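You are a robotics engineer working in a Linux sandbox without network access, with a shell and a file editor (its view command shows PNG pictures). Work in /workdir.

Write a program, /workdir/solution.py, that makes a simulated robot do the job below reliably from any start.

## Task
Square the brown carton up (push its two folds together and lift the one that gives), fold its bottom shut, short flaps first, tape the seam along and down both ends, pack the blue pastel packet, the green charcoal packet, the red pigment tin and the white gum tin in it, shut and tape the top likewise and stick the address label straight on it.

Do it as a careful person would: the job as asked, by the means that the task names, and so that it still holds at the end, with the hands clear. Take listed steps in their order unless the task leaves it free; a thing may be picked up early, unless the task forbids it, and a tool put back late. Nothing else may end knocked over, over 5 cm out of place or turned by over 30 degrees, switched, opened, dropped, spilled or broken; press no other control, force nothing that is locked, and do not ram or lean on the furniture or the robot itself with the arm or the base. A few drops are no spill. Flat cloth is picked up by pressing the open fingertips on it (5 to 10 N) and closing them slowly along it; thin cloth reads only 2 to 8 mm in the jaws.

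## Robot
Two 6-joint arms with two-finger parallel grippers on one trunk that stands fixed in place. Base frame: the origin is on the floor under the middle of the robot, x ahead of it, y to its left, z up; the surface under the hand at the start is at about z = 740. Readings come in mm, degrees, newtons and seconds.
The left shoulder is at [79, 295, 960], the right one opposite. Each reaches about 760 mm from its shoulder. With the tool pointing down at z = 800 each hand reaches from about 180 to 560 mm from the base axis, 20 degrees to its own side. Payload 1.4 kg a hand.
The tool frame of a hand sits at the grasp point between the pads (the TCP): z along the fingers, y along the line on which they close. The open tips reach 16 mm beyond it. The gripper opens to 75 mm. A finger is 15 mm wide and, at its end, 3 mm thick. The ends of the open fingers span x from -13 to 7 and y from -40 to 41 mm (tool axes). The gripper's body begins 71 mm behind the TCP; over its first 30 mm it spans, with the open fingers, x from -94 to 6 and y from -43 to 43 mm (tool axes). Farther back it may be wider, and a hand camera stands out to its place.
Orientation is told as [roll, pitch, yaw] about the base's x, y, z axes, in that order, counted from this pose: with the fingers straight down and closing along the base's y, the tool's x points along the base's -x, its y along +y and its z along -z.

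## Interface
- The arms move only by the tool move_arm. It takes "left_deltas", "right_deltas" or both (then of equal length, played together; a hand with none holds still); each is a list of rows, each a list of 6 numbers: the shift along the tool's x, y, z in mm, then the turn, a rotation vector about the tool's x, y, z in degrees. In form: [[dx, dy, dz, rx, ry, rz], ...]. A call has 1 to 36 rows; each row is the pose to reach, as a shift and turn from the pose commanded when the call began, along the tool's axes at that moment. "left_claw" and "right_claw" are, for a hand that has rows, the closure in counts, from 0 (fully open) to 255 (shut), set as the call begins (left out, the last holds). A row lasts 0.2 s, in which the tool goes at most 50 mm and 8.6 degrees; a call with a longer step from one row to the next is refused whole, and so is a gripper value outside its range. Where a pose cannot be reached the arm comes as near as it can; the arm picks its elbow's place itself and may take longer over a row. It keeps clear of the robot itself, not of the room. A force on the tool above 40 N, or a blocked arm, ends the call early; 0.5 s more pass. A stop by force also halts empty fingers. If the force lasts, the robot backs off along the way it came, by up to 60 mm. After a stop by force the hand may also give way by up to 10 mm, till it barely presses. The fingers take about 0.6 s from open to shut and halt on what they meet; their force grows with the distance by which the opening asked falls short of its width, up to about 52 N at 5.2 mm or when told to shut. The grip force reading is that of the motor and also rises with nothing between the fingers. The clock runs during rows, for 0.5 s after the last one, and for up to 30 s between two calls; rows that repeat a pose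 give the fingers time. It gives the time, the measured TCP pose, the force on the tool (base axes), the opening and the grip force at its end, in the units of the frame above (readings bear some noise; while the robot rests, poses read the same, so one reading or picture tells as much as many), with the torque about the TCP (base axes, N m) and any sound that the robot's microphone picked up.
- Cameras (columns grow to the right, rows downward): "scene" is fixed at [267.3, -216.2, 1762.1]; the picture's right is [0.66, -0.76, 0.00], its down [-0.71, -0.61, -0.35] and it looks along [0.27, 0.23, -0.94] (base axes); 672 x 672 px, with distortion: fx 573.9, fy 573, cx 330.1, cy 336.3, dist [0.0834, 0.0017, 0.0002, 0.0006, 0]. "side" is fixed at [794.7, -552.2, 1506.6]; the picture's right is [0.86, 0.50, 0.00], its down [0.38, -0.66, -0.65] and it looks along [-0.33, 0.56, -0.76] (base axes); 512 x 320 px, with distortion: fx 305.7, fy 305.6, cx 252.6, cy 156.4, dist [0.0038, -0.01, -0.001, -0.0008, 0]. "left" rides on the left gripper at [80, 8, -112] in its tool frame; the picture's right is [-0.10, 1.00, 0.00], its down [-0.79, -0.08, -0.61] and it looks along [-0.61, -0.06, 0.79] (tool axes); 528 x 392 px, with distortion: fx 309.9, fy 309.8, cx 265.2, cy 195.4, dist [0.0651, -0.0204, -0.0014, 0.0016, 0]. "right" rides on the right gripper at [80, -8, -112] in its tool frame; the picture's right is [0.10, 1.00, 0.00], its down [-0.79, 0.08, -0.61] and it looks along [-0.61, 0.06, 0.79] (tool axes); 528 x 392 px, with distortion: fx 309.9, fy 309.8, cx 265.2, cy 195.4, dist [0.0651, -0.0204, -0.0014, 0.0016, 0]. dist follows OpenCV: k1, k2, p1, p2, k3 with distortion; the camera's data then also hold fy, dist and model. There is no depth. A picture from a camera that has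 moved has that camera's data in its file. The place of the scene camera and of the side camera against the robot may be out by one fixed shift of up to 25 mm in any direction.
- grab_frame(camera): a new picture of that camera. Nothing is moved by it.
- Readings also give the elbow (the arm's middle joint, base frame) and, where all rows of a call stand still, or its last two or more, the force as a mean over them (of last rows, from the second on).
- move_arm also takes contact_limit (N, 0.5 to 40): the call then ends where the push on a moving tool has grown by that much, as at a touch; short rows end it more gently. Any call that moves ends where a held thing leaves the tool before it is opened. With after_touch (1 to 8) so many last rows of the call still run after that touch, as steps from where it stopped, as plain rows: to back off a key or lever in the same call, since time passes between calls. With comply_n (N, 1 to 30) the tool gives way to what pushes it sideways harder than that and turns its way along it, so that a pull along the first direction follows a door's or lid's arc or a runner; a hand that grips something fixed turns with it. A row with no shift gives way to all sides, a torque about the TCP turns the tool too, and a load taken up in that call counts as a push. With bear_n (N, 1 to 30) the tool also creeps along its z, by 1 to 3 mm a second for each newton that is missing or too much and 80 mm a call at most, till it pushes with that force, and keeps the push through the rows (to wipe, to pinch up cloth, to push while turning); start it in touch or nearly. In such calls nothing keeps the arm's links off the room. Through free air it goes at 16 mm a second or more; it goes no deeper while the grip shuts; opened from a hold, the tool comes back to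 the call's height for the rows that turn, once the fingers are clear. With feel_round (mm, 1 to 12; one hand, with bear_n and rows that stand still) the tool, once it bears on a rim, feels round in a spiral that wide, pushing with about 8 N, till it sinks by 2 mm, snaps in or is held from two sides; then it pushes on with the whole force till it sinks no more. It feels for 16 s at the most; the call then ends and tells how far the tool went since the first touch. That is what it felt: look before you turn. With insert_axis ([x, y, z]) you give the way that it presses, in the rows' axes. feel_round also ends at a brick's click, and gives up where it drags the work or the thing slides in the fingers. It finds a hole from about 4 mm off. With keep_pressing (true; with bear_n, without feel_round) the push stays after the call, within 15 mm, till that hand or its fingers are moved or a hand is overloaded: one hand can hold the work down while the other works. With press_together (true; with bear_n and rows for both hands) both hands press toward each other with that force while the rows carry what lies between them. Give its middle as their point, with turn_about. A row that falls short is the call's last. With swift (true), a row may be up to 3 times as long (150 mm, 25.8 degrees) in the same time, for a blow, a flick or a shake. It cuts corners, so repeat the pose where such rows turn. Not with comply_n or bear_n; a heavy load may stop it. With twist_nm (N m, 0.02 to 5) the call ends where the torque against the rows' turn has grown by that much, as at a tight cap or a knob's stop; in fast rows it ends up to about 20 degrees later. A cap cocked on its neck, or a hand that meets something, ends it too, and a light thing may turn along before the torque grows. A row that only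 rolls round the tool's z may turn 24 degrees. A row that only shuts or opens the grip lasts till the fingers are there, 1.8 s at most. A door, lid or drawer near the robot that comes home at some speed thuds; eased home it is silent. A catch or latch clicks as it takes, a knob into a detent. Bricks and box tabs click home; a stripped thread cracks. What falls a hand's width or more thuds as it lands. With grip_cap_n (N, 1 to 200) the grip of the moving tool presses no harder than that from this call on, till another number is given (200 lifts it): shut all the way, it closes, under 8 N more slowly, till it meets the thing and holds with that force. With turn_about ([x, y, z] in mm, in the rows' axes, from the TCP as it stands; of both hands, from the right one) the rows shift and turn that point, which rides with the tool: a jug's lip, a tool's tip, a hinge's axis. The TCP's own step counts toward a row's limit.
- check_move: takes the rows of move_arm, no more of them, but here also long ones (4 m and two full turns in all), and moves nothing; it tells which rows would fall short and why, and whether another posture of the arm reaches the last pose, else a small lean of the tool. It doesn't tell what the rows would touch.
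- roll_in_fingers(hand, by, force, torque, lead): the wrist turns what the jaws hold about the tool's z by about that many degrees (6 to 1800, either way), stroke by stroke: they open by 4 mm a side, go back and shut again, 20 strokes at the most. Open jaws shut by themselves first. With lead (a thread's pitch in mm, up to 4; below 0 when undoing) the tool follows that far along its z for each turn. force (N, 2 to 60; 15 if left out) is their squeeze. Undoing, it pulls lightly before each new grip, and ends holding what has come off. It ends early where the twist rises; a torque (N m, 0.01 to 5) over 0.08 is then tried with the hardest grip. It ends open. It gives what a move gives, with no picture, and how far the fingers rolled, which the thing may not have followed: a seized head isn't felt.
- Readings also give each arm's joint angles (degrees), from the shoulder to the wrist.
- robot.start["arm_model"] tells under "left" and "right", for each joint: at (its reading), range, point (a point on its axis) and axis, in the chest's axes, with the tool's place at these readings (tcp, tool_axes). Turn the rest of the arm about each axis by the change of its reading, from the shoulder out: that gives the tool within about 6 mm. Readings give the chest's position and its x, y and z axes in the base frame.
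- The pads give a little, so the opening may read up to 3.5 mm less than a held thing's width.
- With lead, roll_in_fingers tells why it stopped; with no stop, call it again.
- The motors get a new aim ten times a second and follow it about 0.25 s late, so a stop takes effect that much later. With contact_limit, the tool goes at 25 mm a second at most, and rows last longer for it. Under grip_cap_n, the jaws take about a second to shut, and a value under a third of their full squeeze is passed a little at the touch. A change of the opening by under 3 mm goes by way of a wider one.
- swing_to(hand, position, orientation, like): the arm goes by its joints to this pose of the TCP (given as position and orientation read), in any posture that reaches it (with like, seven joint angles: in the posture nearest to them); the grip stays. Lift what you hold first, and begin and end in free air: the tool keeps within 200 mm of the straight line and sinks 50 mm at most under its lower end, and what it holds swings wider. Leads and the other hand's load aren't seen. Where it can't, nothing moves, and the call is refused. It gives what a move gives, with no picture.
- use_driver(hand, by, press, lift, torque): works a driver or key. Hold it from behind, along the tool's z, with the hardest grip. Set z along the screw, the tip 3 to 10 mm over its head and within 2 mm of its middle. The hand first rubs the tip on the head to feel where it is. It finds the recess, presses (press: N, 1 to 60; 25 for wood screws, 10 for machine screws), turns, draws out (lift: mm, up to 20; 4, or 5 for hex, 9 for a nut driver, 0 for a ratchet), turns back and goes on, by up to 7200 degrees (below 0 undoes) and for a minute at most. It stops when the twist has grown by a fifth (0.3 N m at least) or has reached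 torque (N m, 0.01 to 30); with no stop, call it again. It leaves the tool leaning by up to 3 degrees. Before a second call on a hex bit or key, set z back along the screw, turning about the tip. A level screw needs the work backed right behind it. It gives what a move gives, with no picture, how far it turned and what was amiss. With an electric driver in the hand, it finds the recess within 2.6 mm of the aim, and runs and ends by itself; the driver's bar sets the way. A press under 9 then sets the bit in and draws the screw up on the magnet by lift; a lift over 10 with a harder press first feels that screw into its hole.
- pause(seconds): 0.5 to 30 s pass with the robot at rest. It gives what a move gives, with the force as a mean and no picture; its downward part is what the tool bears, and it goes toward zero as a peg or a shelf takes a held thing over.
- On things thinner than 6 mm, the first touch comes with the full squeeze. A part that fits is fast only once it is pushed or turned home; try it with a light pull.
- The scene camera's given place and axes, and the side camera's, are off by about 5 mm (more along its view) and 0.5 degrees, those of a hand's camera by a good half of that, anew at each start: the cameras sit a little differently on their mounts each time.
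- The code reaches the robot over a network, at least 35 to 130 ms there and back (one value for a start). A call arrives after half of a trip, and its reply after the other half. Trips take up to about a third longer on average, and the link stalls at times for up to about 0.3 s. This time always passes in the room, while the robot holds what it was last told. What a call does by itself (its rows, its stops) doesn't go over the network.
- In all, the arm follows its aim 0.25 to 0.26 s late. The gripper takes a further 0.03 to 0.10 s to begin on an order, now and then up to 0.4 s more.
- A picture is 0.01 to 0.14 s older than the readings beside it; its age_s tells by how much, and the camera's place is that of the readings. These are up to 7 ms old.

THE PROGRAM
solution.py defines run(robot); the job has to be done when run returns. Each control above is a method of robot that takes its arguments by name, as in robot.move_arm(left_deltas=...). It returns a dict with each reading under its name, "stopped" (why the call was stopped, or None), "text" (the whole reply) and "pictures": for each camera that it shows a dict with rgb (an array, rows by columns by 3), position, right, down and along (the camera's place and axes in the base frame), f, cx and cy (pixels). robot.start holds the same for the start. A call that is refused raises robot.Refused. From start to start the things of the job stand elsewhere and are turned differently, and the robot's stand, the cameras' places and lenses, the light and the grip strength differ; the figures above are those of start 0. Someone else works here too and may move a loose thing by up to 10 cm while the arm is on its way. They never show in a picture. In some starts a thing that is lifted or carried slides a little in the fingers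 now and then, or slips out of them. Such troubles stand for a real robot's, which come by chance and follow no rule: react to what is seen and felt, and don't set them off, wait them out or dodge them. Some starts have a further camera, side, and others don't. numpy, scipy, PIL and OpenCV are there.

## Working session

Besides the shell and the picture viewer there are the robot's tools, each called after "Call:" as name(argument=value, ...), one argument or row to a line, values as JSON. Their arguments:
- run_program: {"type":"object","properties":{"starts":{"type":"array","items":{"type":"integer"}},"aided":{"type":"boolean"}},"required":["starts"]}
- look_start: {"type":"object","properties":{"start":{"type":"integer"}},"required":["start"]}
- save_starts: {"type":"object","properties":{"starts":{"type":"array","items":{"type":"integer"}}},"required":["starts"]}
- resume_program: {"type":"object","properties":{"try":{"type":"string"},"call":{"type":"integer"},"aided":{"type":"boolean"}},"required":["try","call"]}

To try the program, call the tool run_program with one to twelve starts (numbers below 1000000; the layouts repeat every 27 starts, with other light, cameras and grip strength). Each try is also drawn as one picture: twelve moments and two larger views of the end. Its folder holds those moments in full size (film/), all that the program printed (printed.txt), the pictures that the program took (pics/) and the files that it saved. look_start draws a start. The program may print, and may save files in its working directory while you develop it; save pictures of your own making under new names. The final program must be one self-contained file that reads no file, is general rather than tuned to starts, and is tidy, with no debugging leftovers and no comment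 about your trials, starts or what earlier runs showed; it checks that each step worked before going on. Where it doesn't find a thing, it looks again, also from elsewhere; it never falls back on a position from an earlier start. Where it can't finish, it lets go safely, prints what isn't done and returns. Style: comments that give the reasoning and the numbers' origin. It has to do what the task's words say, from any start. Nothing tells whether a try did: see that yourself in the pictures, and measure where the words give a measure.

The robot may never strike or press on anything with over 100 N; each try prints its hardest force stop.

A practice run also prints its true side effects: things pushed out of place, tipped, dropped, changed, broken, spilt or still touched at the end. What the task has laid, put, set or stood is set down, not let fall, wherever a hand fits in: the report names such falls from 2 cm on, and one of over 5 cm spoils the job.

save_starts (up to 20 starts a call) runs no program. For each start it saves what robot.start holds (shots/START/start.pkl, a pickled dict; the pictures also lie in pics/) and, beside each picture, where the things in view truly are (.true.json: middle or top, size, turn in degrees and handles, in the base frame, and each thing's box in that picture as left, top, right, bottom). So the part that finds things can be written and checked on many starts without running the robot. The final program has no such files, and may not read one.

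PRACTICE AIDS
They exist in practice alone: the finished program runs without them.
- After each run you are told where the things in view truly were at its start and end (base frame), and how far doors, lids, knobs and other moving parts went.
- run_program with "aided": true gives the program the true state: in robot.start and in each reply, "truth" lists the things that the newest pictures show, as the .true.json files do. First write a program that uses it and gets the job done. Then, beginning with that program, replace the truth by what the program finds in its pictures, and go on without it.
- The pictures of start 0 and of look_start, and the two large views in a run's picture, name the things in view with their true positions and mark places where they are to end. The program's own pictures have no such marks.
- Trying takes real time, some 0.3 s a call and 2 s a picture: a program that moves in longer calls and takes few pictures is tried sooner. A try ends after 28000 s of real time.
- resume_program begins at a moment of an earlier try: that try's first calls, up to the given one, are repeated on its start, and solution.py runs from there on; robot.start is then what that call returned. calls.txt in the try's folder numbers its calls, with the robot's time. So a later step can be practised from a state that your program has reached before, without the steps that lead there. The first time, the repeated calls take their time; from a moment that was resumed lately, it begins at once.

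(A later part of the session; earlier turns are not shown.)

Call:
run_program(
  starts=[5,22,23,1,7,8,11,14],
  aided=true,
)

```text
start 5: the program ran to its end; ended at 1331 s after 724 calls; force stops 0; side effects: none; picture: runs/069_start5/film.png
truly, at the start (base frame, mm): brown carton middle [515.0, -101.0, 742.0], turned -89.0 degrees; blue pastel packet middle [484.0, 115.0, 752.0], turned 65.0 degrees; brown carton inside top [470.0, -102.0, 828.0], turned -89.0 degrees; green charcoal packet middle [400.0, 133.0, 751.0], turned 95.0 degrees; red pigment tin middle [655.0, 101.0, 761.0], turned -96.0 degrees; white gum tin middle [640.0, 170.0, 758.0], turned -20.0 degrees; address label middle [763.0, 154.0, 815.0], turned -55.0 degrees; brown carton left bottom flap middle [425.0, -67.0, 749.0], turned to 0.0 degrees (shut 90.0, open 0.0); brown carton front bottom flap middle [421.0, -102.0, 742.0], turned to 0.0 degrees (shut 90.0, open 0.0); brown carton back bottom flap middle [423.0, -272.0, 752.0], turned to 0.0 degrees (shut 90.0, open 0.0); brown carton left wall middle [515.0, -66.0, 749.0], turned to 2.0 degrees (shut 90.0, open 0.0); brown carton right bottom flap middle [427.0, -307.0, 745.0], turned to -0.0 degrees (shut 90.0, open 0.0); brown carton back wall middle [517.0, -271.0, 752.0], turned to 178.0 degrees (shut 90.0, open 0.0); brown carton right wall middle [517.0, -306.0, 745.0], turned to 2.0 degrees (shut 90.0, open 0.0); brown carton left top flap middle [604.0, -65.0, 749.0], turned to 0.0 degrees (shut 90.0, open 0.0); brown carton front top flap middle [609.0, -100.0, 742.0], turned to 0.0 degrees (shut 90.0, open 0.0)
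truly, at the end (base frame, mm): brown carton middle [538.0, -73.0, 792.0], turned -41.0 degrees; blue pastel packet middle [504.0, -124.0, 759.0], turned 142.0 degrees; brown carton inside top [481.0, -138.0, 748.0], turned -41.0 degrees; green charcoal packet middle [464.0, -169.0, 758.0], turned 139.0 degrees; red pigment tin middle [505.0, -120.0, 792.0], turned -177.0 degrees; white gum tin middle [468.0, -168.0, 787.0], turned 33.0 degrees; address label middle [459.0, -166.0, 845.0], turned -131.0 degrees; brown carton back top flap middle [458.0, -175.0, 843.0], turned to 90.1 degrees (shut 90.0, open 0.0); brown carton back wall middle [429.0, -208.0, 792.0], turned to 92.3 degrees (shut 90.0, open 0.0); brown carton left top flap middle [425.0, -87.0, 833.0], turned to 97.9 degrees (shut 90.0, open 0.0); brown carton right top flap middle [543.0, -193.0, 831.0], turned to 100.5 degrees (shut 90.0, open 0.0); brown carton front top flap middle [510.0, -105.0, 843.0], turned to 89.9 degrees (shut 90.0, open 0.0); brown carton back bottom flap middle [458.0, -175.0, 742.0], turned to 90.0 degrees (shut 90.0, open 0.0); brown carton left wall middle [392.0, -60.0, 792.0], turned to 87.7 degrees (shut 90.0, open 0.0); brown carton right wall middle [576.0, -220.0, 792.0], turned to 87.7 degrees (shut 90.0, open 0.0); brown carton left bottom flap middle [425.0, -87.0, 745.0], turned to 89.7 degrees (shut 90.0, open 0.0)
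truly, parts that move: brown carton left bottom flap turns from 90 (shut) to 0 (open) degrees: 0 at the start, 0 to 166.9 on the way, 89.7 at the end; brown carton front bottom flap turns from 90 (shut) to 0 (open) degrees: 0 at the start, -4.6 to 90 on the way, 90 at the end; brown carton back bottom flap turns from 90 (shut) to 0 (open) degrees: 0 at the start, -22 to 90.5 on the way, 90 at the end; brown carton left wall turns from 90 (shut) to 0 (open) degrees: 2 at the start, 2 to 135 on the way, 87.7 at the end; brown carton right bottom flap turns from 90 (shut) to 0 (open) degrees: -0 at the start, -0 to 167.1 on the way, 89.7 at the end; brown carton back wall turns from 90 (shut) to 0 (open) degrees: 178 at the start, 45 to 178 on the way, 92.3 at the end; brown carton right wall turns from 90 (shut) to 0 (open) degrees: 2 at the start, 2 to 135 on the way, 87.7 at the end; brown carton left top flap turns from 90 (shut) to 0 (open) degrees: 0 at the start, 0 to 162.8 on the way, 97.9 at the end
the blue packet was no longer in its place; trying again

start 22: the program ran to its end; ended at 1237 s after 708 calls; force stops 0; side effects: none; picture: runs/069_start22/film.png
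truly, at the start (base frame, mm): brown carton middle [454.0, -134.0, 742.0], turned -66.0 degrees; blue pastel packet middle [396.0, 67.0, 752.0], turned -85.0 degrees; brown carton inside top [414.0, -152.0, 828.0], turned -66.0 degrees; green charcoal packet middle [322.0, 219.0, 751.0], turned 46.0 degrees; red pigment tin middle [651.0, -51.0, 761.0], turned -31.0 degrees; white gum tin middle [473.0, 105.0, 758.0], turned -148.0 degrees; address label middle [592.0, 184.0, 815.0], turned -77.0 degrees; brown carton front bottom flap middle [369.0, -173.0, 742.0], turned to 0.0 degrees (shut 90.0, open 0.0); brown carton left bottom flap middle [358.0, -139.0, 749.0], turned to 0.0 degrees (shut 90.0, open 0.0); brown carton back bottom flap middle [439.0, -327.0, 752.0], turned to 0.0 degrees (shut 90.0, open 0.0); brown carton left wall middle [440.0, -102.0, 749.0], turned to 2.0 degrees (shut 90.0, open 0.0); brown carton back wall middle [524.0, -289.0, 752.0], turned to 178.0 degrees (shut 90.0, open 0.0); brown carton right bottom flap middle [457.0, -358.0, 745.0], turned to -0.0 degrees (shut 90.0, open 0.0); brown carton left top flap middle [522.0, -65.0, 749.0], turned to 0.0 degrees (shut 90.0, open 0.0); brown carton front top flap middle [540.0, -95.0, 742.0], turned to 0.0 degrees (shut 90.0, open 0.0); brown carton back top flap middle [610.0, -250.0, 752.0], turned to 0.0 degrees (shut 90.0, open 0.0)
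truly, at the end (base frame, mm): brown carton middle [558.0, -58.0, 792.0], turned -51.0 degrees; blue pastel packet middle [522.0, -102.0, 759.0], turned 133.0 degrees; brown carton inside top [490.0, -112.0, 748.0], turned -51.0 degrees; red pigment tin middle [514.0, -92.0, 792.0], turned -81.0 degrees; white gum tin middle [465.0, -138.0, 787.0], turned 160.0 degrees; address label middle [462.0, -134.0, 845.0], turned -140.0 degrees; brown carton back top flap middle [460.0, -144.0, 843.0], turned to 90.1 degrees (shut 90.0, open 0.0); brown carton back wall middle [426.0, -171.0, 792.0], turned to 92.3 degrees (shut 90.0, open 0.0); brown carton right top flap middle [540.0, -177.0, 833.0], turned to 98.4 degrees (shut 90.0, open 0.0); brown carton front top flap middle [524.0, -85.0, 843.0], turned to 90.2 degrees (shut 90.0, open 0.0); brown carton left top flap middle [444.0, -51.0, 831.0], turned to 100.2 degrees (shut 90.0, open 0.0); brown carton right wall middle [568.0, -210.0, 792.0], turned to 87.7 degrees (shut 90.0, open 0.0); brown carton back bottom flap middle [460.0, -144.0, 742.0], turned to 90.0 degrees (shut 90.0, open 0.0); brown carton left wall middle [416.0, -19.0, 792.0], turned to 87.7 degrees (shut 90.0, open 0.0); brown carton left bottom flap middle [444.0, -52.0, 745.0], turned to 89.7 degrees (shut 90.0, open 0.0); brown carton front bottom flap middle [524.0, -85.0, 742.0], turned to 90.0 degrees (shut 90.0, open 0.0)
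truly, parts that move: brown carton front bottom flap turns from 90 (shut) to 0 (open) degrees: 0 at the start, -1.7 to 90.5 on the way, 90 at the end; brown carton left bottom flap turns from 90 (shut) to 0 (open) degrees: 0 at the start, 0 to 165.9 on the way, 89.7 at the end; brown carton back bottom flap turns from 90 (shut) to 0 (open) degrees: 0 at the start, -21.4 to 90.5 on the way, 90 at the end; brown carton left wall turns from 90 (shut) to 0 (open) degrees: 2 at the start, 2 to 135 on the way, 87.7 at the end; brown carton back wall turns from 90 (shut) to 0 (open) degrees: 178 at the start, 45 to 178 on the way, 92.3 at the end; brown carton right bottom flap turns from 90 (shut) to 0 (open) degrees: -0 at the start, -0 to 165.6 on the way, 89.7 at the end; brown carton left top flap turns from 90 (shut) to 0 (open) degrees: 0 at the start, 0 to 166.4 on the way, 100.2 at the end; brown carton front top flap turns from 90 (shut) to 0 (open) degrees: 0 at the start, -1.3 to 90.5 on the way, 90.2 at the end

start 23: the program ran to its end; ended at 1276 s after 690 calls; force stops 0; side effects: none; picture: runs/069_start23/film.png
truly, at the start (base frame, mm): brown carton middle [380.0, -234.0, 742.0], turned -79.0 degrees; blue pastel packet middle [342.0, -8.0, 752.0], turned -62.0 degrees; brown carton inside top [336.0, -243.0, 828.0], turned -79.0 degrees; green charcoal packet middle [532.0, 47.0, 751.0], turned -82.0 degrees; red pigment tin middle [380.0, 151.0, 761.0], turned 69.0 degrees; white gum tin middle [431.0, 3.0, 758.0], turned 91.0 degrees; address label middle [659.0, 20.0, 815.0], turned -82.0 degrees; brown carton left bottom flap middle [285.0, -217.0, 749.0], turned to 0.0 degrees (shut 90.0, open 0.0); brown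 carton front bottom flap middle [288.0, -252.0, 742.0], turned to 0.0 degrees (shut 90.0, open 0.0); brown carton left wall middle [373.0, -200.0, 749.0], turned to 2.0 degrees (shut 90.0, open 0.0); brown carton left top flap middle [462.0, -183.0, 749.0], turned to 0.0 degrees (shut 90.0, open 0.0); brown carton back bottom flap middle [319.0, -419.0, 752.0], turned to 0.0 degrees (shut 90.0, open 0.0); brown carton front top flap middle [472.0, -217.0, 742.0], turned to 0.0 degrees (shut 90.0, open 0.0); brown carton back wall middle [411.0, -401.0, 752.0], turned to 178.0 degrees (shut 90.0, open 0.0); brown carton right bottom flap middle [330.0, -452.0, 745.0], turned to -0.0 degrees (shut 90.0, open 0.0); brown carton right wall middle [418.0, -436.0, 745.0], turned to 2.0 degrees (shut 90.0, open 0.0)
truly, at the end (base frame, mm): brown carton middle [478.0, -214.0, 792.0], turned -51.0 degrees; blue pastel packet middle [446.0, -259.0, 758.0], turned -49.0 degrees; brown carton inside top [410.0, -268.0, 748.0], turned -51.0 degrees; green charcoal packet middle [399.0, -303.0, 758.0], turned -50.0 degrees; red pigment tin middle [439.0, -252.0, 790.0], turned 13.0 degrees; white gum tin middle [388.0, -296.0, 787.0], turned 40.0 degrees; address label middle [388.0, -294.0, 845.0], turned -142.0 degrees; brown carton back top flap middle [380.0, -301.0, 843.0], turned to 90.2 degrees (shut 90.0, open 0.0); brown carton back wall middle [346.0, -328.0, 792.0], turned to 92.3 degrees (shut 90.0, open 0.0); brown carton right top flap middle [460.0, -334.0, 833.0], turned to 97.9 degrees (shut 90.0, open 0.0); brown carton left top flap middle [363.0, -208.0, 831.0], turned to 100.5 degrees (shut 90.0, open 0.0); brown carton front top flap middle [444.0, -241.0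, 843.0], turned to 90.2 degrees (shut 90.0, open 0.0); brown carton back bottom flap middle [380.0, -301.0, 742.0], turned to 90.0 degrees (shut 90.0, open 0.0); brown carton right wall middle [488.0, -366.0, 792.0], turned to 87.7 degrees (shut 90.0, open 0.0); brown carton right bottom flap middle [460.0, -333.0, 745.0], turned to 89.7 degrees (shut 90.0, open 0.0); brown carton left wall middle [336.0, -176.0, 792.0], turned to 87.7 degrees (shut 90.0, open 0.0)
truly, parts that move: brown carton left bottom flap turns from 90 (shut) to 0 (open) degrees: 0 at the start, 0 to 165.3 on the way, 89.7 at the end; brown carton front bottom flap turns from 90 (shut) to 0 (open) degrees: 0 at the start, -2.7 to 90.5 on the way, 90 at the end; brown carton left wall turns from 90 (shut) to 0 (open) degrees: 2 at the start, 2 to 135 on the way, 87.7 at the end; brown carton left top flap turns from 90 (shut) to 0 (open) degrees: 0 at the start, 0 to 166.4 on the way, 100.5 at the end; brown carton back bottom flap turns from 90 (shut) to 0 (open) degrees: 0 at the start, -21.5 to 90.4 on the way, 90 at the end; brown carton front top flap turns from 90 (shut) to 0 (open) degrees: 0 at the start, -1 to 90.5 on the way, 90.2 at the end; brown carton back wall turns from 90 (shut) to 0 (open) degrees: 178 at the start, 45 to 178 on the way, 92.3 at the end; brown carton right bottom flap turns from 90 (shut) to 0 (open) degrees: -0 at the start, -0 to 160.8 on the way, 89.7 at the end

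start 1: the program ran to its end; ended at 1582 s after 855 calls; force stops 0; side effects: none; picture: runs/069_start1/film.png
truly, at the start (base frame, mm): blue pastel packet middle [464.0, 185.0, 752.0], turned -95.0 degrees; brown carton inside top [460.0, -115.0, 828.0], turned -90.0 degrees; green charcoal packet middle [363.0, 136.0, 751.0], turned -60.0 degrees; red pigment tin middle [548.0, 47.0, 761.0], turned -84.0 degrees; white gum tin middle [572.0, 182.0, 758.0], turned 19.0 degrees; address label middle [670.0, 105.0, 815.0], turned -90.0 degrees; brown carton left bottom flap middle [415.0, -80.0, 749.0], turned to 0.0 degrees (shut 90.0, open 0.0); brown carton front bottom flap middle [411.0, -115.0, 742.0], turned to 0.0 degrees (shut 90.0, open 0.0); brown carton back bottom flap middle [411.0, -285.0, 752.0], turned to 0.0 degrees (shut 90.0, open 0.0); brown carton left wall middle [505.0, -80.0, 749.0], turned to 2.0 degrees (shut 90.0, open 0.0); brown carton right bottom flap middle [415.0, -320.0, 745.0], turned to -0.0 degrees (shut 90.0, open 0.0); brown carton back wall middle [505.0, -285.0, 752.0], turned to 178.0 degrees (shut 90.0, open 0.0); brown carton right wall middle [505.0, -320.0, 745.0], turned to 2.0 degrees (shut 90.0, open 0.0); brown carton left top flap middle [595.0, -80.0, 749.0], turned to 0.0 degrees (shut 90.0, open 0.0); brown carton front top flap middle [599.0, -115.0, 742.0], turned to 0.0 degrees (shut 90.0, open 0.0); brown carton back top flap middle [599.0, -285.0, 752.0], turned to 0.0 degrees (shut 90.0, open 0.0)
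truly, at the end (base frame, mm): brown carton middle [545.0, -90.0, 792.0], turned -41.0 degrees; blue pastel packet middle [521.0, -139.0, 759.0], turned 141.0 degrees; brown carton inside top [488.0, -156.0, 748.0], turned -41.0 degrees; green charcoal packet middle [481.0, -190.0, 758.0], turned -41.0 degrees; red pigment tin middle [518.0, -134.0, 792.0], turned -127.0 degrees; white gum tin middle [466.0, -182.0, 787.0], turned -18.0 degrees; address label middle [463.0, -180.0, 845.0], turned -132.0 degrees; brown carton back top flap middle [464.0, -193.0, 843.0], turned to 90.2 degrees (shut 90.0, open 0.0); brown carton right top flap middle [549.0, -211.0, 832.0], turned to 99.3 degrees (shut 90.0, open 0.0); brown carton back wall middle [436.0, -225.0, 792.0], turned to 92.2 degrees (shut 90.0, open 0.0); brown carton front top flap middle [517.0, -123.0, 843.0], turned to 90.2 degrees (shut 90.0, open 0.0); brown carton left top flap middle [432.0, -104.0, 831.0], turned to 100.5 degrees (shut 90.0, open 0.0); brown carton right wall middle [582.0, -238.0, 792.0], turned to 87.8 degrees (shut 90.0, open 0.0); brown carton back bottom flap middle [464.0, -193.0, 742.0], turned to 90.0 degrees (shut 90.0, open 0.0); brown carton left wall middle [399.0, -77.0, 792.0], turned to 87.8 degrees (shut 90.0, open 0.0); brown carton left bottom flap middle [432.0, -105.0, 745.0], turned to 89.7 degrees (shut 90.0, open 0.0)
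truly, parts that move: brown carton left bottom flap turns from 90 (shut) to 0 (open) degrees: 0 at the start, 0 to 161.6 on the way, 89.7 at the end; brown carton front bottom flap turns from 90 (shut) to 0 (open) degrees: 0 at the start, 0 to 90.5 on the way, 90 at the end; brown carton back bottom flap turns from 90 (shut) to 0 (open) degrees: 0 at the start, -21.9 to 90.5 on the way, 90 at the end; brown carton left wall turns from 90 (shut) to 0 (open) degrees: 2 at the start, 2 to 135 on the way, 87.8 at the end; brown carton right bottom flap turns from 90 (shut) to 0 (open) degrees: -0 at the start, -0 to 165.6 on the way, 89.7 at the end; brown carton back wall turns from 90 (shut) to 0 (open) degrees: 178 at the start, 45 to 178 on the way, 92.2 at the end; brown carton right wall turns from 90 (shut) to 0 (open) degrees: 2 at the start, 2 to 135 on the way, 87.8 at the end; brown carton left top flap turns from 90 (shut) to 0 (open) degrees: 0 at the start, 0 to 166.5 on the way, 100.5 at the end
a move was stopped: stopped in row 13 (right hand): the arm was blocked; the commanded pose is now the measured one; trying again
the tape does not show all along the seam and down both ends; trying again

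start 7: the program ran to its end; ended at 1634 s after 855 calls; force stops 2, the hardest at 40 N; side effects: none; picture: runs/069_start7/film.png
truly, at the start (base frame, mm): brown carton middle [405.0, -65.0, 742.0], turned -90.0 degrees; blue pastel packet middle [365.0, 145.0, 752.0], turned -87.0 degrees; brown carton inside top [360.0, -65.0, 828.0], turned -90.0 degrees; green charcoal packet middle [285.0, 150.0, 751.0], turned -94.0 degrees; red pigment tin middle [587.0, 13.0, 761.0], turned -66.0 degrees; white gum tin middle [331.0, 257.0, 758.0], turned -75.0 degrees; address label middle [570.0, 155.0, 815.0], turned -90.0 degrees; red tape gun middle [424.0, -486.0, 769.0], turned 10.0 degrees; brown carton left bottom flap middle [315.0, -30.0, 749.0], turned to 0.0 degrees (shut 90.0, open 0.0); brown carton left wall middle [405.0, -30.0, 749.0], turned to 2.0 degrees (shut 90.0, open 0.0); label feeder middle [596.0, 155.0, 777.0], turned -90.0 degrees; brown carton right bottom flap middle [315.0, -270.0, 745.0], turned to -0.0 degrees (shut 90.0, open 0.0); brown carton right wall middle [405.0, -270.0, 745.0], turned to 2.0 degrees (shut 90.0, open 0.0); brown carton left top flap middle [495.0, -30.0, 749.0], turned to 0.0 degrees (shut 90.0, open 0.0); brown carton front bottom flap middle [311.0, -65.0, 742.0], turned to 0.0 degrees (shut 90.0, open 0.0); brown carton back bottom flap middle [311.0, -235.0, 752.0], turned to 0.0 degrees (shut 90.0, open 0.0)
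truly, at the end (base frame, mm): brown carton middle [556.0, -50.0, 792.0], turned -52.0 degrees; blue pastel packet middle [506.0, -80.0, 759.0], turned 130.0 degrees; brown carton inside top [488.0, -104.0, 748.0], turned -52.0 degrees; green charcoal packet middle [459.0, -117.0, 758.0], turned -48.0 degrees; red pigment tin middle [513.0, -90.0, 792.0], turned -119.0 degrees; white gum tin middle [465.0, -131.0, 787.0], turned -126.0 degrees; address label middle [464.0, -132.0, 847.0], turned -140.0 degrees; brown carton right top flap middle [538.0, -170.0, 831.0], turned to 100.9 degrees (shut 90.0, open 0.0); brown carton back top flap middle [458.0, -136.0, 844.0], turned to 88.2 degrees (shut 90.0, open 0.0); brown carton back wall middle [424.0, -163.0, 792.0], turned to 92.3 degrees (shut 90.0, open 0.0); brown carton right wall middle [565.0, -202.0, 792.0], turned to 87.7 degrees (shut 90.0, open 0.0); brown carton front top flap middle [522.0, -77.0, 843.0], turned to 90.1 degrees (shut 90.0, open 0.0); brown carton back bottom flap middle [458.0, -136.0, 742.0], turned to 90.0 degrees (shut 90.0, open 0.0); brown carton left top flap middle [442.0, -44.0, 834.0], turned to 97.4 degrees (shut 90.0, open 0.0); brown carton front bottom flap middle [522.0, -77.0, 742.0], turned to 90.0 degrees (shut 90.0, open 0.0); brown carton left bottom flap middle [442.0, -44.0, 745.0], turned to 89.7 degrees (shut 90.0, open 0.0)
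truly, parts that move: brown carton left bottom flap turns from 90 (shut) to 0 (open) degrees: 0 at the start, 0 to 161.9 on the way, 89.7 at the end; brown carton left wall turns from 90 (shut) to 0 (open) degrees: 2 at the start, 2 to 135 on the way, 87.7 at the end; brown carton right bottom flap turns from 90 (shut) to 0 (open) degrees: -0 at the start, -0 to 169 on the way, 89.7 at the end; brown carton right wall turns from 90 (shut) to 0 (open) degrees: 2 at the start, 2 to 89.2 on the way, 87.7 at the end; brown carton left top flap turns from 90 (shut) to 0 (open) degrees: 0 at the start, -4.3 to 162.5 on the way, 97.4 at the end; brown carton front bottom flap turns from 90 (shut) to 0 (open) degrees: 0 at the start, -4.8 to 90.4 on the way, 90 at the end; brown carton back bottom flap turns from 90 (shut) to 0 (open) degrees: 0 at the start, -22.6 to 90.6 on the way, 90 at the end; brown carton back wall turns from 90 (shut) to 0 (open) degrees: 178 at the start, 45 to 178 on the way, 92.3 at the end
the carton was not seen as expected; trying again
the robot refuses the way; trying again
a move was stopped: stopped in row 1 (left hand): the force on the tool passed its limit at 40 N (the readings are from after the stop); the commanded pose is now the measured one; trying again
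a flap sprang back; trying again
the gun was not seen in the fingers; trying again
the gun was not seen in the fingers; trying again

start 8: the program ran to its end; ended at 1279 s after 712 calls; force stops 0; side effects: none; picture: runs/069_start8/film.png
truly, at the start (base frame, mm): brown carton middle [446.0, -180.0, 742.0], turned -78.0 degrees; blue pastel packet middle [469.0, 41.0, 752.0], turned -90.0 degrees; brown carton inside top [403.0, -189.0, 828.0], turned -78.0 degrees; green charcoal packet middle [380.0, 20.0, 751.0], turned 56.0 degrees; red pigment tin middle [734.0, -86.0, 761.0], turned -86.0 degrees; white gum tin middle [549.0, 23.0, 758.0], turned 138.0 degrees; address label middle [659.0, 73.0, 815.0], turned -120.0 degrees; brown carton left bottom flap middle [351.0, -165.0, 749.0], turned to 0.0 degrees (shut 90.0, open 0.0); brown carton front bottom flap middle [355.0, -200.0, 742.0], turned to 0.0 degrees (shut 90.0, open 0.0); brown carton left wall middle [439.0, -146.0, 749.0], turned to 2.0 degrees (shut 90.0, open 0.0); brown carton back bottom flap middle [391.0, -366.0, 752.0], turned to 0.0 degrees (shut 90.0, open 0.0); brown carton left top flap middle [527.0, -126.0, 749.0], turned to 0.0 degrees (shut 90.0, open 0.0); brown carton front top flap middle [538.0, -160.0, 742.0], turned to 0.0 degrees (shut 90.0, open 0.0); brown carton back wall middle [483.0, -346.0, 752.0], turned to 178.0 degrees (shut 90.0, open 0.0); brown carton right bottom flap middle [402.0, -399.0, 745.0], turned to -0.0 degrees (shut 90.0, open 0.0); brown carton right wall middle [490.0, -380.0, 745.0], turned to 2.0 degrees (shut 90.0, open 0.0)
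truly, at the end (base frame, mm): brown carton middle [508.0, -24.0, 792.0], turned -40.0 degrees; blue pastel packet middle [486.0, -70.0, 759.0], turned -40.0 degrees; brown carton inside top [452.0, -90.0, 748.0], turned -40.0 degrees; green charcoal packet middle [448.0, -119.0, 758.0], turned -41.0 degrees; red pigment tin middle [481.0, -68.0, 792.0], turned -125.0 degrees; white gum tin middle [436.0, -123.0, 787.0], turned 99.0 degrees; address label middle [431.0, -119.0, 845.0], turned -129.0 degrees; brown carton back top flap middle [429.0, -128.0, 843.0], turned to 90.0 degrees (shut 90.0, open 0.0); brown carton back wall middle [401.0, -161.0, 792.0], turned to 92.3 degrees (shut 90.0, open 0.0); brown carton right top flap middle [514.0, -145.0, 833.0], turned to 98.7 degrees (shut 90.0, open 0.0); brown carton right wall middle [548.0, -171.0, 792.0], turned to 87.7 degrees (shut 90.0, open 0.0); brown carton front top flap middle [480.0, -57.0, 843.0], turned to 90.2 degrees (shut 90.0, open 0.0); brown carton back bottom flap middle [429.0, -128.0, 742.0], turned to 90.0 degrees (shut 90.0, open 0.0); brown carton left top flap middle [395.0, -40.0, 832.0], turned to 100.1 degrees (shut 90.0, open 0.0); brown carton front bottom flap middle [480.0, -57.0, 742.0], turned to 90.0 degrees (shut 90.0, open 0.0); brown carton left wall middle [362.0, -14.0, 792.0], turned to 87.7 degrees (shut 90.0, open 0.0)
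truly, parts that move: brown carton left bottom flap turns from 90 (shut) to 0 (open) degrees: 0 at the start, 0 to 168.4 on the way, 89.7 at the end; brown carton front bottom flap turns from 90 (shut) to 0 (open) degrees: 0 at the start, -4.4 to 90.5 on the way, 90 at the end; brown carton left wall turns from 90 (shut) to 0 (open) degrees: 2 at the start, 2 to 135 on the way, 87.7 at the end; brown carton back bottom flap turns from 90 (shut) to 0 (open) degrees: 0 at the start, -27.7 to 90.5 on the way, 90 at the end; brown carton left top flap turns from 90 (shut) to 0 (open) degrees: 0 at the start, 0 to 166.1 on the way, 100.1 at the end; brown carton front top flap turns from 90 (shut) to 0 (open) degrees: 0 at the start, -1.6 to 90.5 on the way, 90.2 at the end; brown carton back wall turns from 90 (shut) to 0 (open) degrees: 178 at the start, 45 to 178 on the way, 92.3 at the end; brown carton right bottom flap turns from 90 (shut) to 0 (open) degrees: -0 at the start, -0 to 161.7 on the way, 89.7 at the end

start 11: the program ran to its end; ended at 1210 s after 683 calls; force stops 0; side effects: none; picture: runs/069_start11/film.png
truly, at the start (base frame, mm): brown carton middle [470.0, -51.0, 742.0], turned -75.0 degrees; blue pastel packet middle [494.0, 321.0, 752.0], turned -180.0 degrees; brown carton inside top [427.0, -63.0, 828.0], turned -75.0 degrees; green charcoal packet middle [387.0, 198.0, 751.0], turned -89.0 degrees; red pigment tin middle [471.0, 215.0, 761.0], turned -36.0 degrees; white gum tin middle [574.0, 146.0, 758.0], turned -13.0 degrees; address label middle [675.0, 204.0, 815.0], turned -114.0 degrees; brown carton front bottom flap middle [379.0, -75.0, 742.0], turned to 0.0 degrees (shut 90.0, open 0.0);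 brown carton left bottom flap middle [374.0, -41.0, 749.0], turned to 0.0 degrees (shut 90.0, open 0.0); brown carton back bottom flap middle [423.0, -239.0, 752.0], turned to 0.0 degrees (shut 90.0, open 0.0); brown carton left wall middle [460.0, -17.0, 749.0], turned to 2.0 degrees (shut 90.0, open 0.0); brown carton right bottom flap middle [436.0, -272.0, 745.0], turned to -0.0 degrees (shut 90.0, open 0.0); brown carton back wall middle [514.0, -215.0, 752.0], turned to 178.0 degrees (shut 90.0, open 0.0); brown carton right wall middle [523.0, -249.0, 745.0], turned to 2.0 degrees (shut 90.0, open 0.0); brown carton left top flap middle [547.0, 6.0, 749.0], turned to 0.0 degrees (shut 90.0, open 0.0); brown carton front top flap middle [560.0, -27.0, 742.0], turned to 0.0 degrees (shut 90.0, open 0.0)
truly, at the end (base frame, mm): brown carton middle [533.0, 2.0, 792.0], turned -44.0 degrees; blue pastel packet middle [508.0, -46.0, 758.0], turned 138.0 degrees; brown carton inside top [472.0, -60.0, 748.0], turned -44.0 degrees; green charcoal packet middle [467.0, -93.0, 758.0], turned 138.0 degrees; red pigment tin middle [500.0, -37.0, 790.0], turned -85.0 degrees; white gum tin middle [453.0, -92.0, 787.0], turned -55.0 degrees; address label middle [444.0, -91.0, 845.0], turned -135.0 degrees; brown carton left top flap middle [419.0, -6.0, 832.0], turned to 99.5 degrees (shut 90.0, open 0.0); brown carton back top flap middle [447.0, -96.0, 843.0], turned to 90.2 degrees (shut 90.0, open 0.0); brown carton front top flap middle [503.0, -29.0, 843.0], turned to 90.2 degrees (shut 90.0, open 0.0); brown carton left wall middle [387.0, 23.0, 792.0], turned to 87.7 degrees (shut 90.0, open 0.0); brown carton back wall middle [417.0, -127.0, 792.0], turned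 to 92.3 degrees (shut 90.0, open 0.0); brown carton right top flap middle [530.0, -118.0, 834.0], turned to 96.5 degrees (shut 90.0, open 0.0); brown carton left bottom flap middle [420.0, -6.0, 745.0], turned to 89.7 degrees (shut 90.0, open 0.0); brown carton back bottom flap middle [447.0, -96.0, 742.0], turned to 90.0 degrees (shut 90.0, open 0.0); brown carton front bottom flap middle [503.0, -29.0, 742.0], turned to 90.0 degrees (shut 90.0, open 0.0)
truly, parts that move: brown carton front bottom flap turns from 90 (shut) to 0 (open) degrees: 0 at the start, -4.6 to 90.4 on the way, 90 at the end; brown carton left bottom flap turns from 90 (shut) to 0 (open) degrees: 0 at the start, 0 to 161.9 on the way, 89.7 at the end; brown carton back bottom flap turns from 90 (shut) to 0 (open) degrees: 0 at the start, -21.5 to 90.5 on the way, 90 at the end; brown carton left wall turns from 90 (shut) to 0 (open) degrees: 2 at the start, 2 to 135 on the way, 87.7 at the end; brown carton right bottom flap turns from 90 (shut) to 0 (open) degrees: -0 at the start, -0 to 162.6 on the way, 89.7 at the end; brown carton back wall turns from 90 (shut) to 0 (open) degrees: 178 at the start, 45 to 178 on the way, 92.3 at the end; brown carton right wall turns from 90 (shut) to 0 (open) degrees: 2 at the start, 2 to 135 on the way, 87.7 at the end; brown carton left top flap turns from 90 (shut) to 0 (open) degrees: 0 at the start, 0 to 164.6 on the way, 99.5 at the end
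a move through free air was stopped; trying again

start 14: the program ran to its end; ended at 1490 s after 823 calls; force stops 0; side effects: none; picture: runs/069_start14/film.png
truly, at the start (base frame, mm): brown carton middle [493.0, -124.0, 742.0], turned -90.0 degrees; blue pastel packet middle [410.0, 220.0, 752.0], turned 149.0 degrees; brown carton inside top [448.0, -124.0, 828.0], turned -90.0 degrees; green charcoal packet middle [308.0, 154.0, 751.0], turned 74.0 degrees; red pigment tin middle [573.0, 207.0, 761.0], turned 168.0 degrees; white gum tin middle [539.0, 49.0, 758.0], turned -38.0 degrees; address label middle [620.0, 105.0, 815.0], turned -90.0 degrees; brown carton front bottom flap middle [399.0, -124.0, 742.0], turned to 0.0 degrees (shut 90.0, open 0.0); brown carton left bottom flap middle [403.0, -89.0, 749.0], turned to 0.0 degrees (shut 90.0, open 0.0); brown carton back bottom flap middle [400.0, -294.0, 752.0], turned to 0.0 degrees (shut 90.0, open 0.0); brown carton left wall middle [493.0, -89.0, 749.0], turned to 2.0 degrees (shut 90.0, open 0.0); brown carton right bottom flap middle [404.0, -329.0, 745.0], turned to -0.0 degrees (shut 90.0, open 0.0); brown carton back wall middle [494.0, -294.0, 752.0], turned to 178.0 degrees (shut 90.0, open 0.0); brown carton right wall middle [494.0, -329.0, 745.0], turned to 2.0 degrees (shut 90.0, open 0.0); brown carton left top flap middle [583.0, -88.0, 749.0], turned to 0.0 degrees (shut 90.0, open 0.0); brown carton front top flap middle [587.0, -123.0, 742.0], turned to 0.0 degrees (shut 90.0, open 0.0)
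truly, at the end (base frame, mm): brown carton middle [535.0, -103.0, 792.0], turned -41.0 degrees; blue pastel packet middle [504.0, -157.0, 759.0], turned 144.0 degrees; brown carton inside top [477.0, -168.0, 748.0], turned -41.0 degrees; green charcoal packet middle [467.0, -206.0, 758.0], turned 140.0 degrees; red pigment tin middle [502.0, -143.0, 792.0], turned 126.0 degrees; white gum tin middle [455.0, -196.0, 787.0], turned -84.0 degrees; address label middle [456.0, -196.0, 845.0], turned -130.0 degrees; brown carton back top flap middle [453.0, -205.0, 843.0], turned to 89.9 degrees (shut 90.0, open 0.0); brown carton back wall middle [425.0, -238.0, 792.0], turned to 92.3 degrees (shut 90.0, open 0.0); brown carton right top flap middle [538.0, -224.0, 832.0], turned to 99.1 degrees (shut 90.0, open 0.0); brown carton front top flap middle [506.0, -136.0, 843.0], turned to 89.6 degrees (shut 90.0, open 0.0); brown carton left top flap middle [421.0, -117.0, 831.0], turned to 101.0 degrees (shut 90.0, open 0.0); brown carton right wall middle [571.0, -251.0, 792.0], turned to 87.7 degrees (shut 90.0, open 0.0); brown carton back bottom flap middle [453.0, -205.0, 742.0], turned to 90.0 degrees (shut 90.0, open 0.0); red tape gun middle [478.0, -535.0, 769.0], turned 10.0 degrees; brown carton left wall middle [388.0, -90.0, 792.0], turned to 87.7 degrees (shut 90.0, open 0.0)
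truly, parts that move: brown carton front bottom flap turns from 90 (shut) to 0 (open) degrees: 0 at the start, -1.9 to 90.5 on the way, 90 at the end; brown carton left bottom flap turns from 90 (shut) to 0 (open) degrees: 0 at the start, 0 to 166.9 on the way, 89.7 at the end; brown carton back bottom flap turns from 90 (shut) to 0 (open) degrees: 0 at the start, -29.3 to 90.5 on the way, 90 at the end; brown carton left wall turns from 90 (shut) to 0 (open) degrees: 2 at the start, 2 to 135 on the way, 87.7 at the end; brown carton right bottom flap turns from 90 (shut) to 0 (open) degrees: -0 at the start, -0 to 166 on the way, 89.7 at the end; brown carton back wall turns from 90 (shut) to 0 (open) degrees: 178 at the start, 45 to 178 on the way, 92.3 at the end; brown carton right wall turns from 90 (shut) to 0 (open) degrees: 2 at the start, 2 to 135 on the way, 87.7 at the end; brown carton left top flap turns from 90 (shut) to 0 (open) degrees: 0 at the start, 0 to 167.9 on the way, 101 at the end
a flap sprang back; trying again
the tape does not show all along the seam and down both ends; trying again
```

```bash
cd /workdir; for r in 1 7 11 14 5 8 22 23; do echo "== $r"; grep -E '!|STOP|tape_shows.*False|heard|label ' runs/069_start$r/log.txt | cut -c1-260; done
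```

```text
== 1
429.1 STOP stopped in row 13 (right hand): the arm was blocked; the commanded pose is now the measured one [] [array([ 46.,  13.,   0., 101.,  28.,  91.,   4.]), array([ -7.,  50.,   0.,  39.,  47.,  34., -20.])]
429.1 ! tape_seam a move was stopped: stopped in row 13 (right hand): the arm was blocked; the commanded pose is now the measured one
532.9 heard rip
534.9 heard rip
538.3 heard rip
542.4 heard rip, rip, rip
566.6 heard rip
568.4 heard rip
570.8 heard rip
575.8 heard snap
630.0 tape_shows left False
689.6 heard rip
691.9 heard rip
695.5 heard rip
699.6 heard rip, rip, rip
721.0 heard rip
722.8 heard rip
725.2 heard rip
728.6 heard rip
730.4 heard snap
1250.0 heard rip
1252.0 heard rip
1255.4 heard rip
1259.5 heard rip, rip, rip
1275.8 heard rip
1277.6 heard rip
1280.0 heard rip
1283.2 heard rip
1285.0 heard snap
1524.0 lay the label on | c 491,-158,792 hd -41 up 0,100,0 bbf=90 btf=90 ftf=90 lbf=90 ltf=101 lw=88 rtf=99 rw=88
1581.4 press the label on | c 491,-158,792 hd -41 up 0,100,0 bbf=90 btf=90 ftf=90 lbf=90 ltf=100 lw=88 rtf=99 rw=88
== 7
421.2 heard rip
423.1 heard rip
426.6 heard rip
430.6 heard rip, rip, rip
452.1 heard rip
453.9 heard rip
457.8 heard rip
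459.3 heard rip
461.0 heard snap
910.5 STOP None [('right hand out of reach, approached as far as the arm can', 'row 9 (row 9: the arm would meet the other arm; short by 6.0 mm and 1.0 degrees)')] [array([34., 29.,  0., 68., 56., 64., 42.]), array([ 60.,  10.,   0.,  95.,  79., 131., -55.])]
913.0 STOP None [('right hand out of reach, approached as far as the arm can', 'row 1 (row 1: the arm would meet the other arm; short by 18.0 mm and 4.0 degrees)')] [array([34., 28.,  0., 69., 55., 64., 39.]), array([ 60.,  10.,   0.,  95.,  78., 130., -56.])]
913.0 ! crease the robot refuses the way
996.9 STOP stopped in row 1 (left hand): the force on the tool passed its limit at 40 N (the readings are from after the stop); the commanded pose is now the measured one [] [array([  15.,   69.,    0.,   34.,   68.,   25., -108.]), array([ 26.,  -9.,   0., 13
996.9 ! crease a move was stopped: stopped in row 1 (left hand): the force on the tool passed its limit at 40 N (the readings are from after the stop); the commanded pose is now the measured one
1048.9 STOP stopped in row 2 (left hand): the force on the tool passed its limit at 40 N (the readings are from after the stop); the commanded pose is now the measured one [] [array([  15.,   68.,    0.,   35.,   68.,   26., -107.]), array([ 27.,  -9.,   0., 1
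1192.8 ! tape_seam the gun was not seen in the fingers
1251.9 ! tape_seam the gun was not seen in the fingers
1325.1 heard rip
1327.0 heard rip
1328.8 heard rip
1334.2 heard rip, rip, rip
1349.7 heard rip
1351.5 heard rip
1353.8 heard rip
1356.8 heard rip
1358.5 heard snap
1578.0 lay the label on | c 490,-107,792 hd -51 up 0,100,0 bbf=90 btf=88 ftf=90 lbf=90 ltf=97 lw=88 rtf=101 rw=88
1634.1 press the label on | c 490,-106,792 hd -51 up 0,100,0 bbf=90 btf=88 fbf=90 ftf=90 lbf=90 ltf=97 rtf=101 rw=88
== 11
371.8 heard rip
373.7 heard rip
376.9 heard rip
380.9 heard rip, rip
398.7 heard rip
400.4 heard rip
402.7 heard rip
404.4 heard rip
405.9 heard rip
407.6 heard snap
557.9 STOP stopped in row 3 (left hand): the held thing left the tool; the commanded pose is now the measured one [] [array([-0., 53.,  0., 61., 64., 90., -4.]), array([-50., -12.,   0.,  95.,  55.,  91.,   0.])]
557.9 ! pack a move through free air was stopped
929.8 heard rip
931.7 heard rip
934.9 heard rip
938.8 heard rip, rip, rip
955.5 heard rip
957.2 heard rip
959.5 heard rip
961.0 heard rip
962.5 heard rip
964.2 heard snap
1154.9 lay the label on | c 475,-62,792 hd -44 up 0,100,0 bbf=90 btf=90 ftf=90 lbf=90 ltf=100 lw=88 rtf=97 rw=88
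1209.4 press the label on | c 475,-62,792 hd -44 up 0,100,0 bbf=90 btf=90 fbf=90 ftf=90 lbf=90 ltf=100 lw=88 rtf=96
== 14
230.0 STOP None [('right hand out of reach, approached as far as the arm can', "row 1 (row 1: the arm can't take that pose from this posture; short by 0.0 mm and 4.0 degrees)")] [array([-50., -12.,   0.,  96.,  56.,  91.,  -0.]), array([ 34.,  34.,   0.,  55.,
472.1 heard rip
473.8 heard rip
475.5 heard rip
481.3 heard rip, rip, rip
496.3 heard rip
498.0 heard rip
500.3 heard rip
505.1 heard snap
559.3 tape_shows left False
622.9 heard rip
624.6 heard rip
628.0 heard rip
631.9 heard rip, rip
650.9 heard rip
652.6 heard rip
654.9 heard rip
658.1 heard rip
659.8 heard snap
683.6 STOP None [('right hand out of reach, approached as far as the arm can', "row 1 (row 1: the arm can't take that pose from this posture; short by 0.0 mm and 4.0 degrees)")] [array([-50., -12.,   0.,  96.,  54.,  91.,  -0.]), array([-50.,  54.,   0.,  74.,
1166.0 heard rip
1168.0 heard rip
1169.8 heard rip
1175.1 heard rip, rip, rip
1191.2 heard rip
1193.0 heard rip
1195.3 heard rip
1198.5 heard rip
1200.2 heard snap, rip, snap
1436.3 lay the label on | c 480,-171,792 hd -41 up 0,100,0 bbf=90 btf=90 ftf=90 lbf=90 ltf=101 lw=88 rtf=99 rw=88
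1489.7 press the label on | c 480,-171,792 hd -41 up 0,100,0 bbf=90 btf=90 ftf=90 ltf=101 lw=88 rtf=99 rw=88
== 5
102.4 ! shift_good the blue packet was no longer in its place
494.9 heard rip
496.6 heard rip
498.3 heard rip
503.6 heard rip, rip
523.0 heard rip
524.7 heard rip
527.0 heard rip
529.9 heard rip
531.6 heard snap
1023.4 heard rip
1025.2 heard rip
1026.8 heard rip
1032.2 heard rip, rip, rip
1049.9 heard rip
1051.7 heard rip
1057.0 heard rip
1058.7 heard snap
1279.3 lay the label on | c 484,-140,792 hd -41 up 0,100,0 bbf=90 btf=90 ftf=90 lbf=90 ltf=98 lw=88 rtf=100 rw=88
1330.9 press the label on | c 484,-140,792 hd -41 up 0,100,0 bbf=90 btf=90 ftf=90 lbf=90 ltf=98 lw=88 rtf=100 rw=88
== 8
500.7 heard rip
502.6 heard rip
505.8 heard rip
509.6 heard rip, rip, rip
525.4 heard rip
527.0 heard rip
530.8 heard rip
532.3 heard rip
533.9 heard rip, snap
976.1 heard rip
978.0 heard rip
979.7 heard rip
985.0 heard rip, rip, rip
1001.2 heard rip
1002.9 heard rip
1005.1 heard rip
1006.6 heard rip
1008.0 heard rip
1009.7 heard snap, rip, snap
1222.7 lay the label on | c 455,-93,792 hd -40 up 0,100,0 bbf=90 btf=90 ftf=90 lbf=90 ltf=100 lw=88 rtf=99 rw=88
1278.6 press the label on | c 455,-93,792 hd -39 up 0,100,0 bbf=90 btf=90 fbf=90 ftf=90 ltf=100 lw=88 rtf=99 rw=88
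== 22
413.9 heard rip
415.7 heard rip
417.4 heard rip
422.8 heard rip, rip
440.9 heard rip
442.5 heard rip
444.7 heard rip
446.2 heard rip
447.6 heard rip
449.4 heard snap
931.0 heard rip
932.8 heard rip
935.9 heard rip
939.7 heard rip, rip, rip
955.0 heard rip
956.6 heard rip
960.3 heard rip
961.7 heard rip
963.4 heard snap, rip, snap
1182.6 lay the label on | c 492,-114,792 hd -51 up 0,100,0 bbf=90 btf=90 fbf=90 ftf=90 lbf=90 ltf=100 lw=88 rtf=98 rw=88
1236.5 press the label on | c 492,-114,792 hd -51 up 0,100,0 bbf=90 btf=90 fbf=90 ftf=90 lbf=90 ltf=100 lw=88 rtf=98 rw=88
== 23
452.5 heard rip
454.2 heard rip
456.0 heard rip
461.6 heard rip, rip, rip
480.1 heard rip
481.8 heard rip
484.1 heard rip
485.6 heard rip
487.1 heard rip
488.8 heard snap
966.3 heard rip
968.2 heard rip
971.4 heard rip
975.3 heard rip, rip, rip
992.1 heard rip
993.8 heard rip
997.6 heard rip
999.3 heard rip
1001.2 heard snap
1221.7 lay the label on | c 412,-271,792 hd -51 up 0,100,0 bbf=90 btf=90 ftf=90 lbf=90 ltf=100 lw=88 rtf=98 rw=88
1275.5 press the label on | c 412,-272,792 hd -51 up 0,100,0 bbf=90 btf=90 ftf=90 ltf=100 lw=88 rbf=90 rtf=98 rw=88
```

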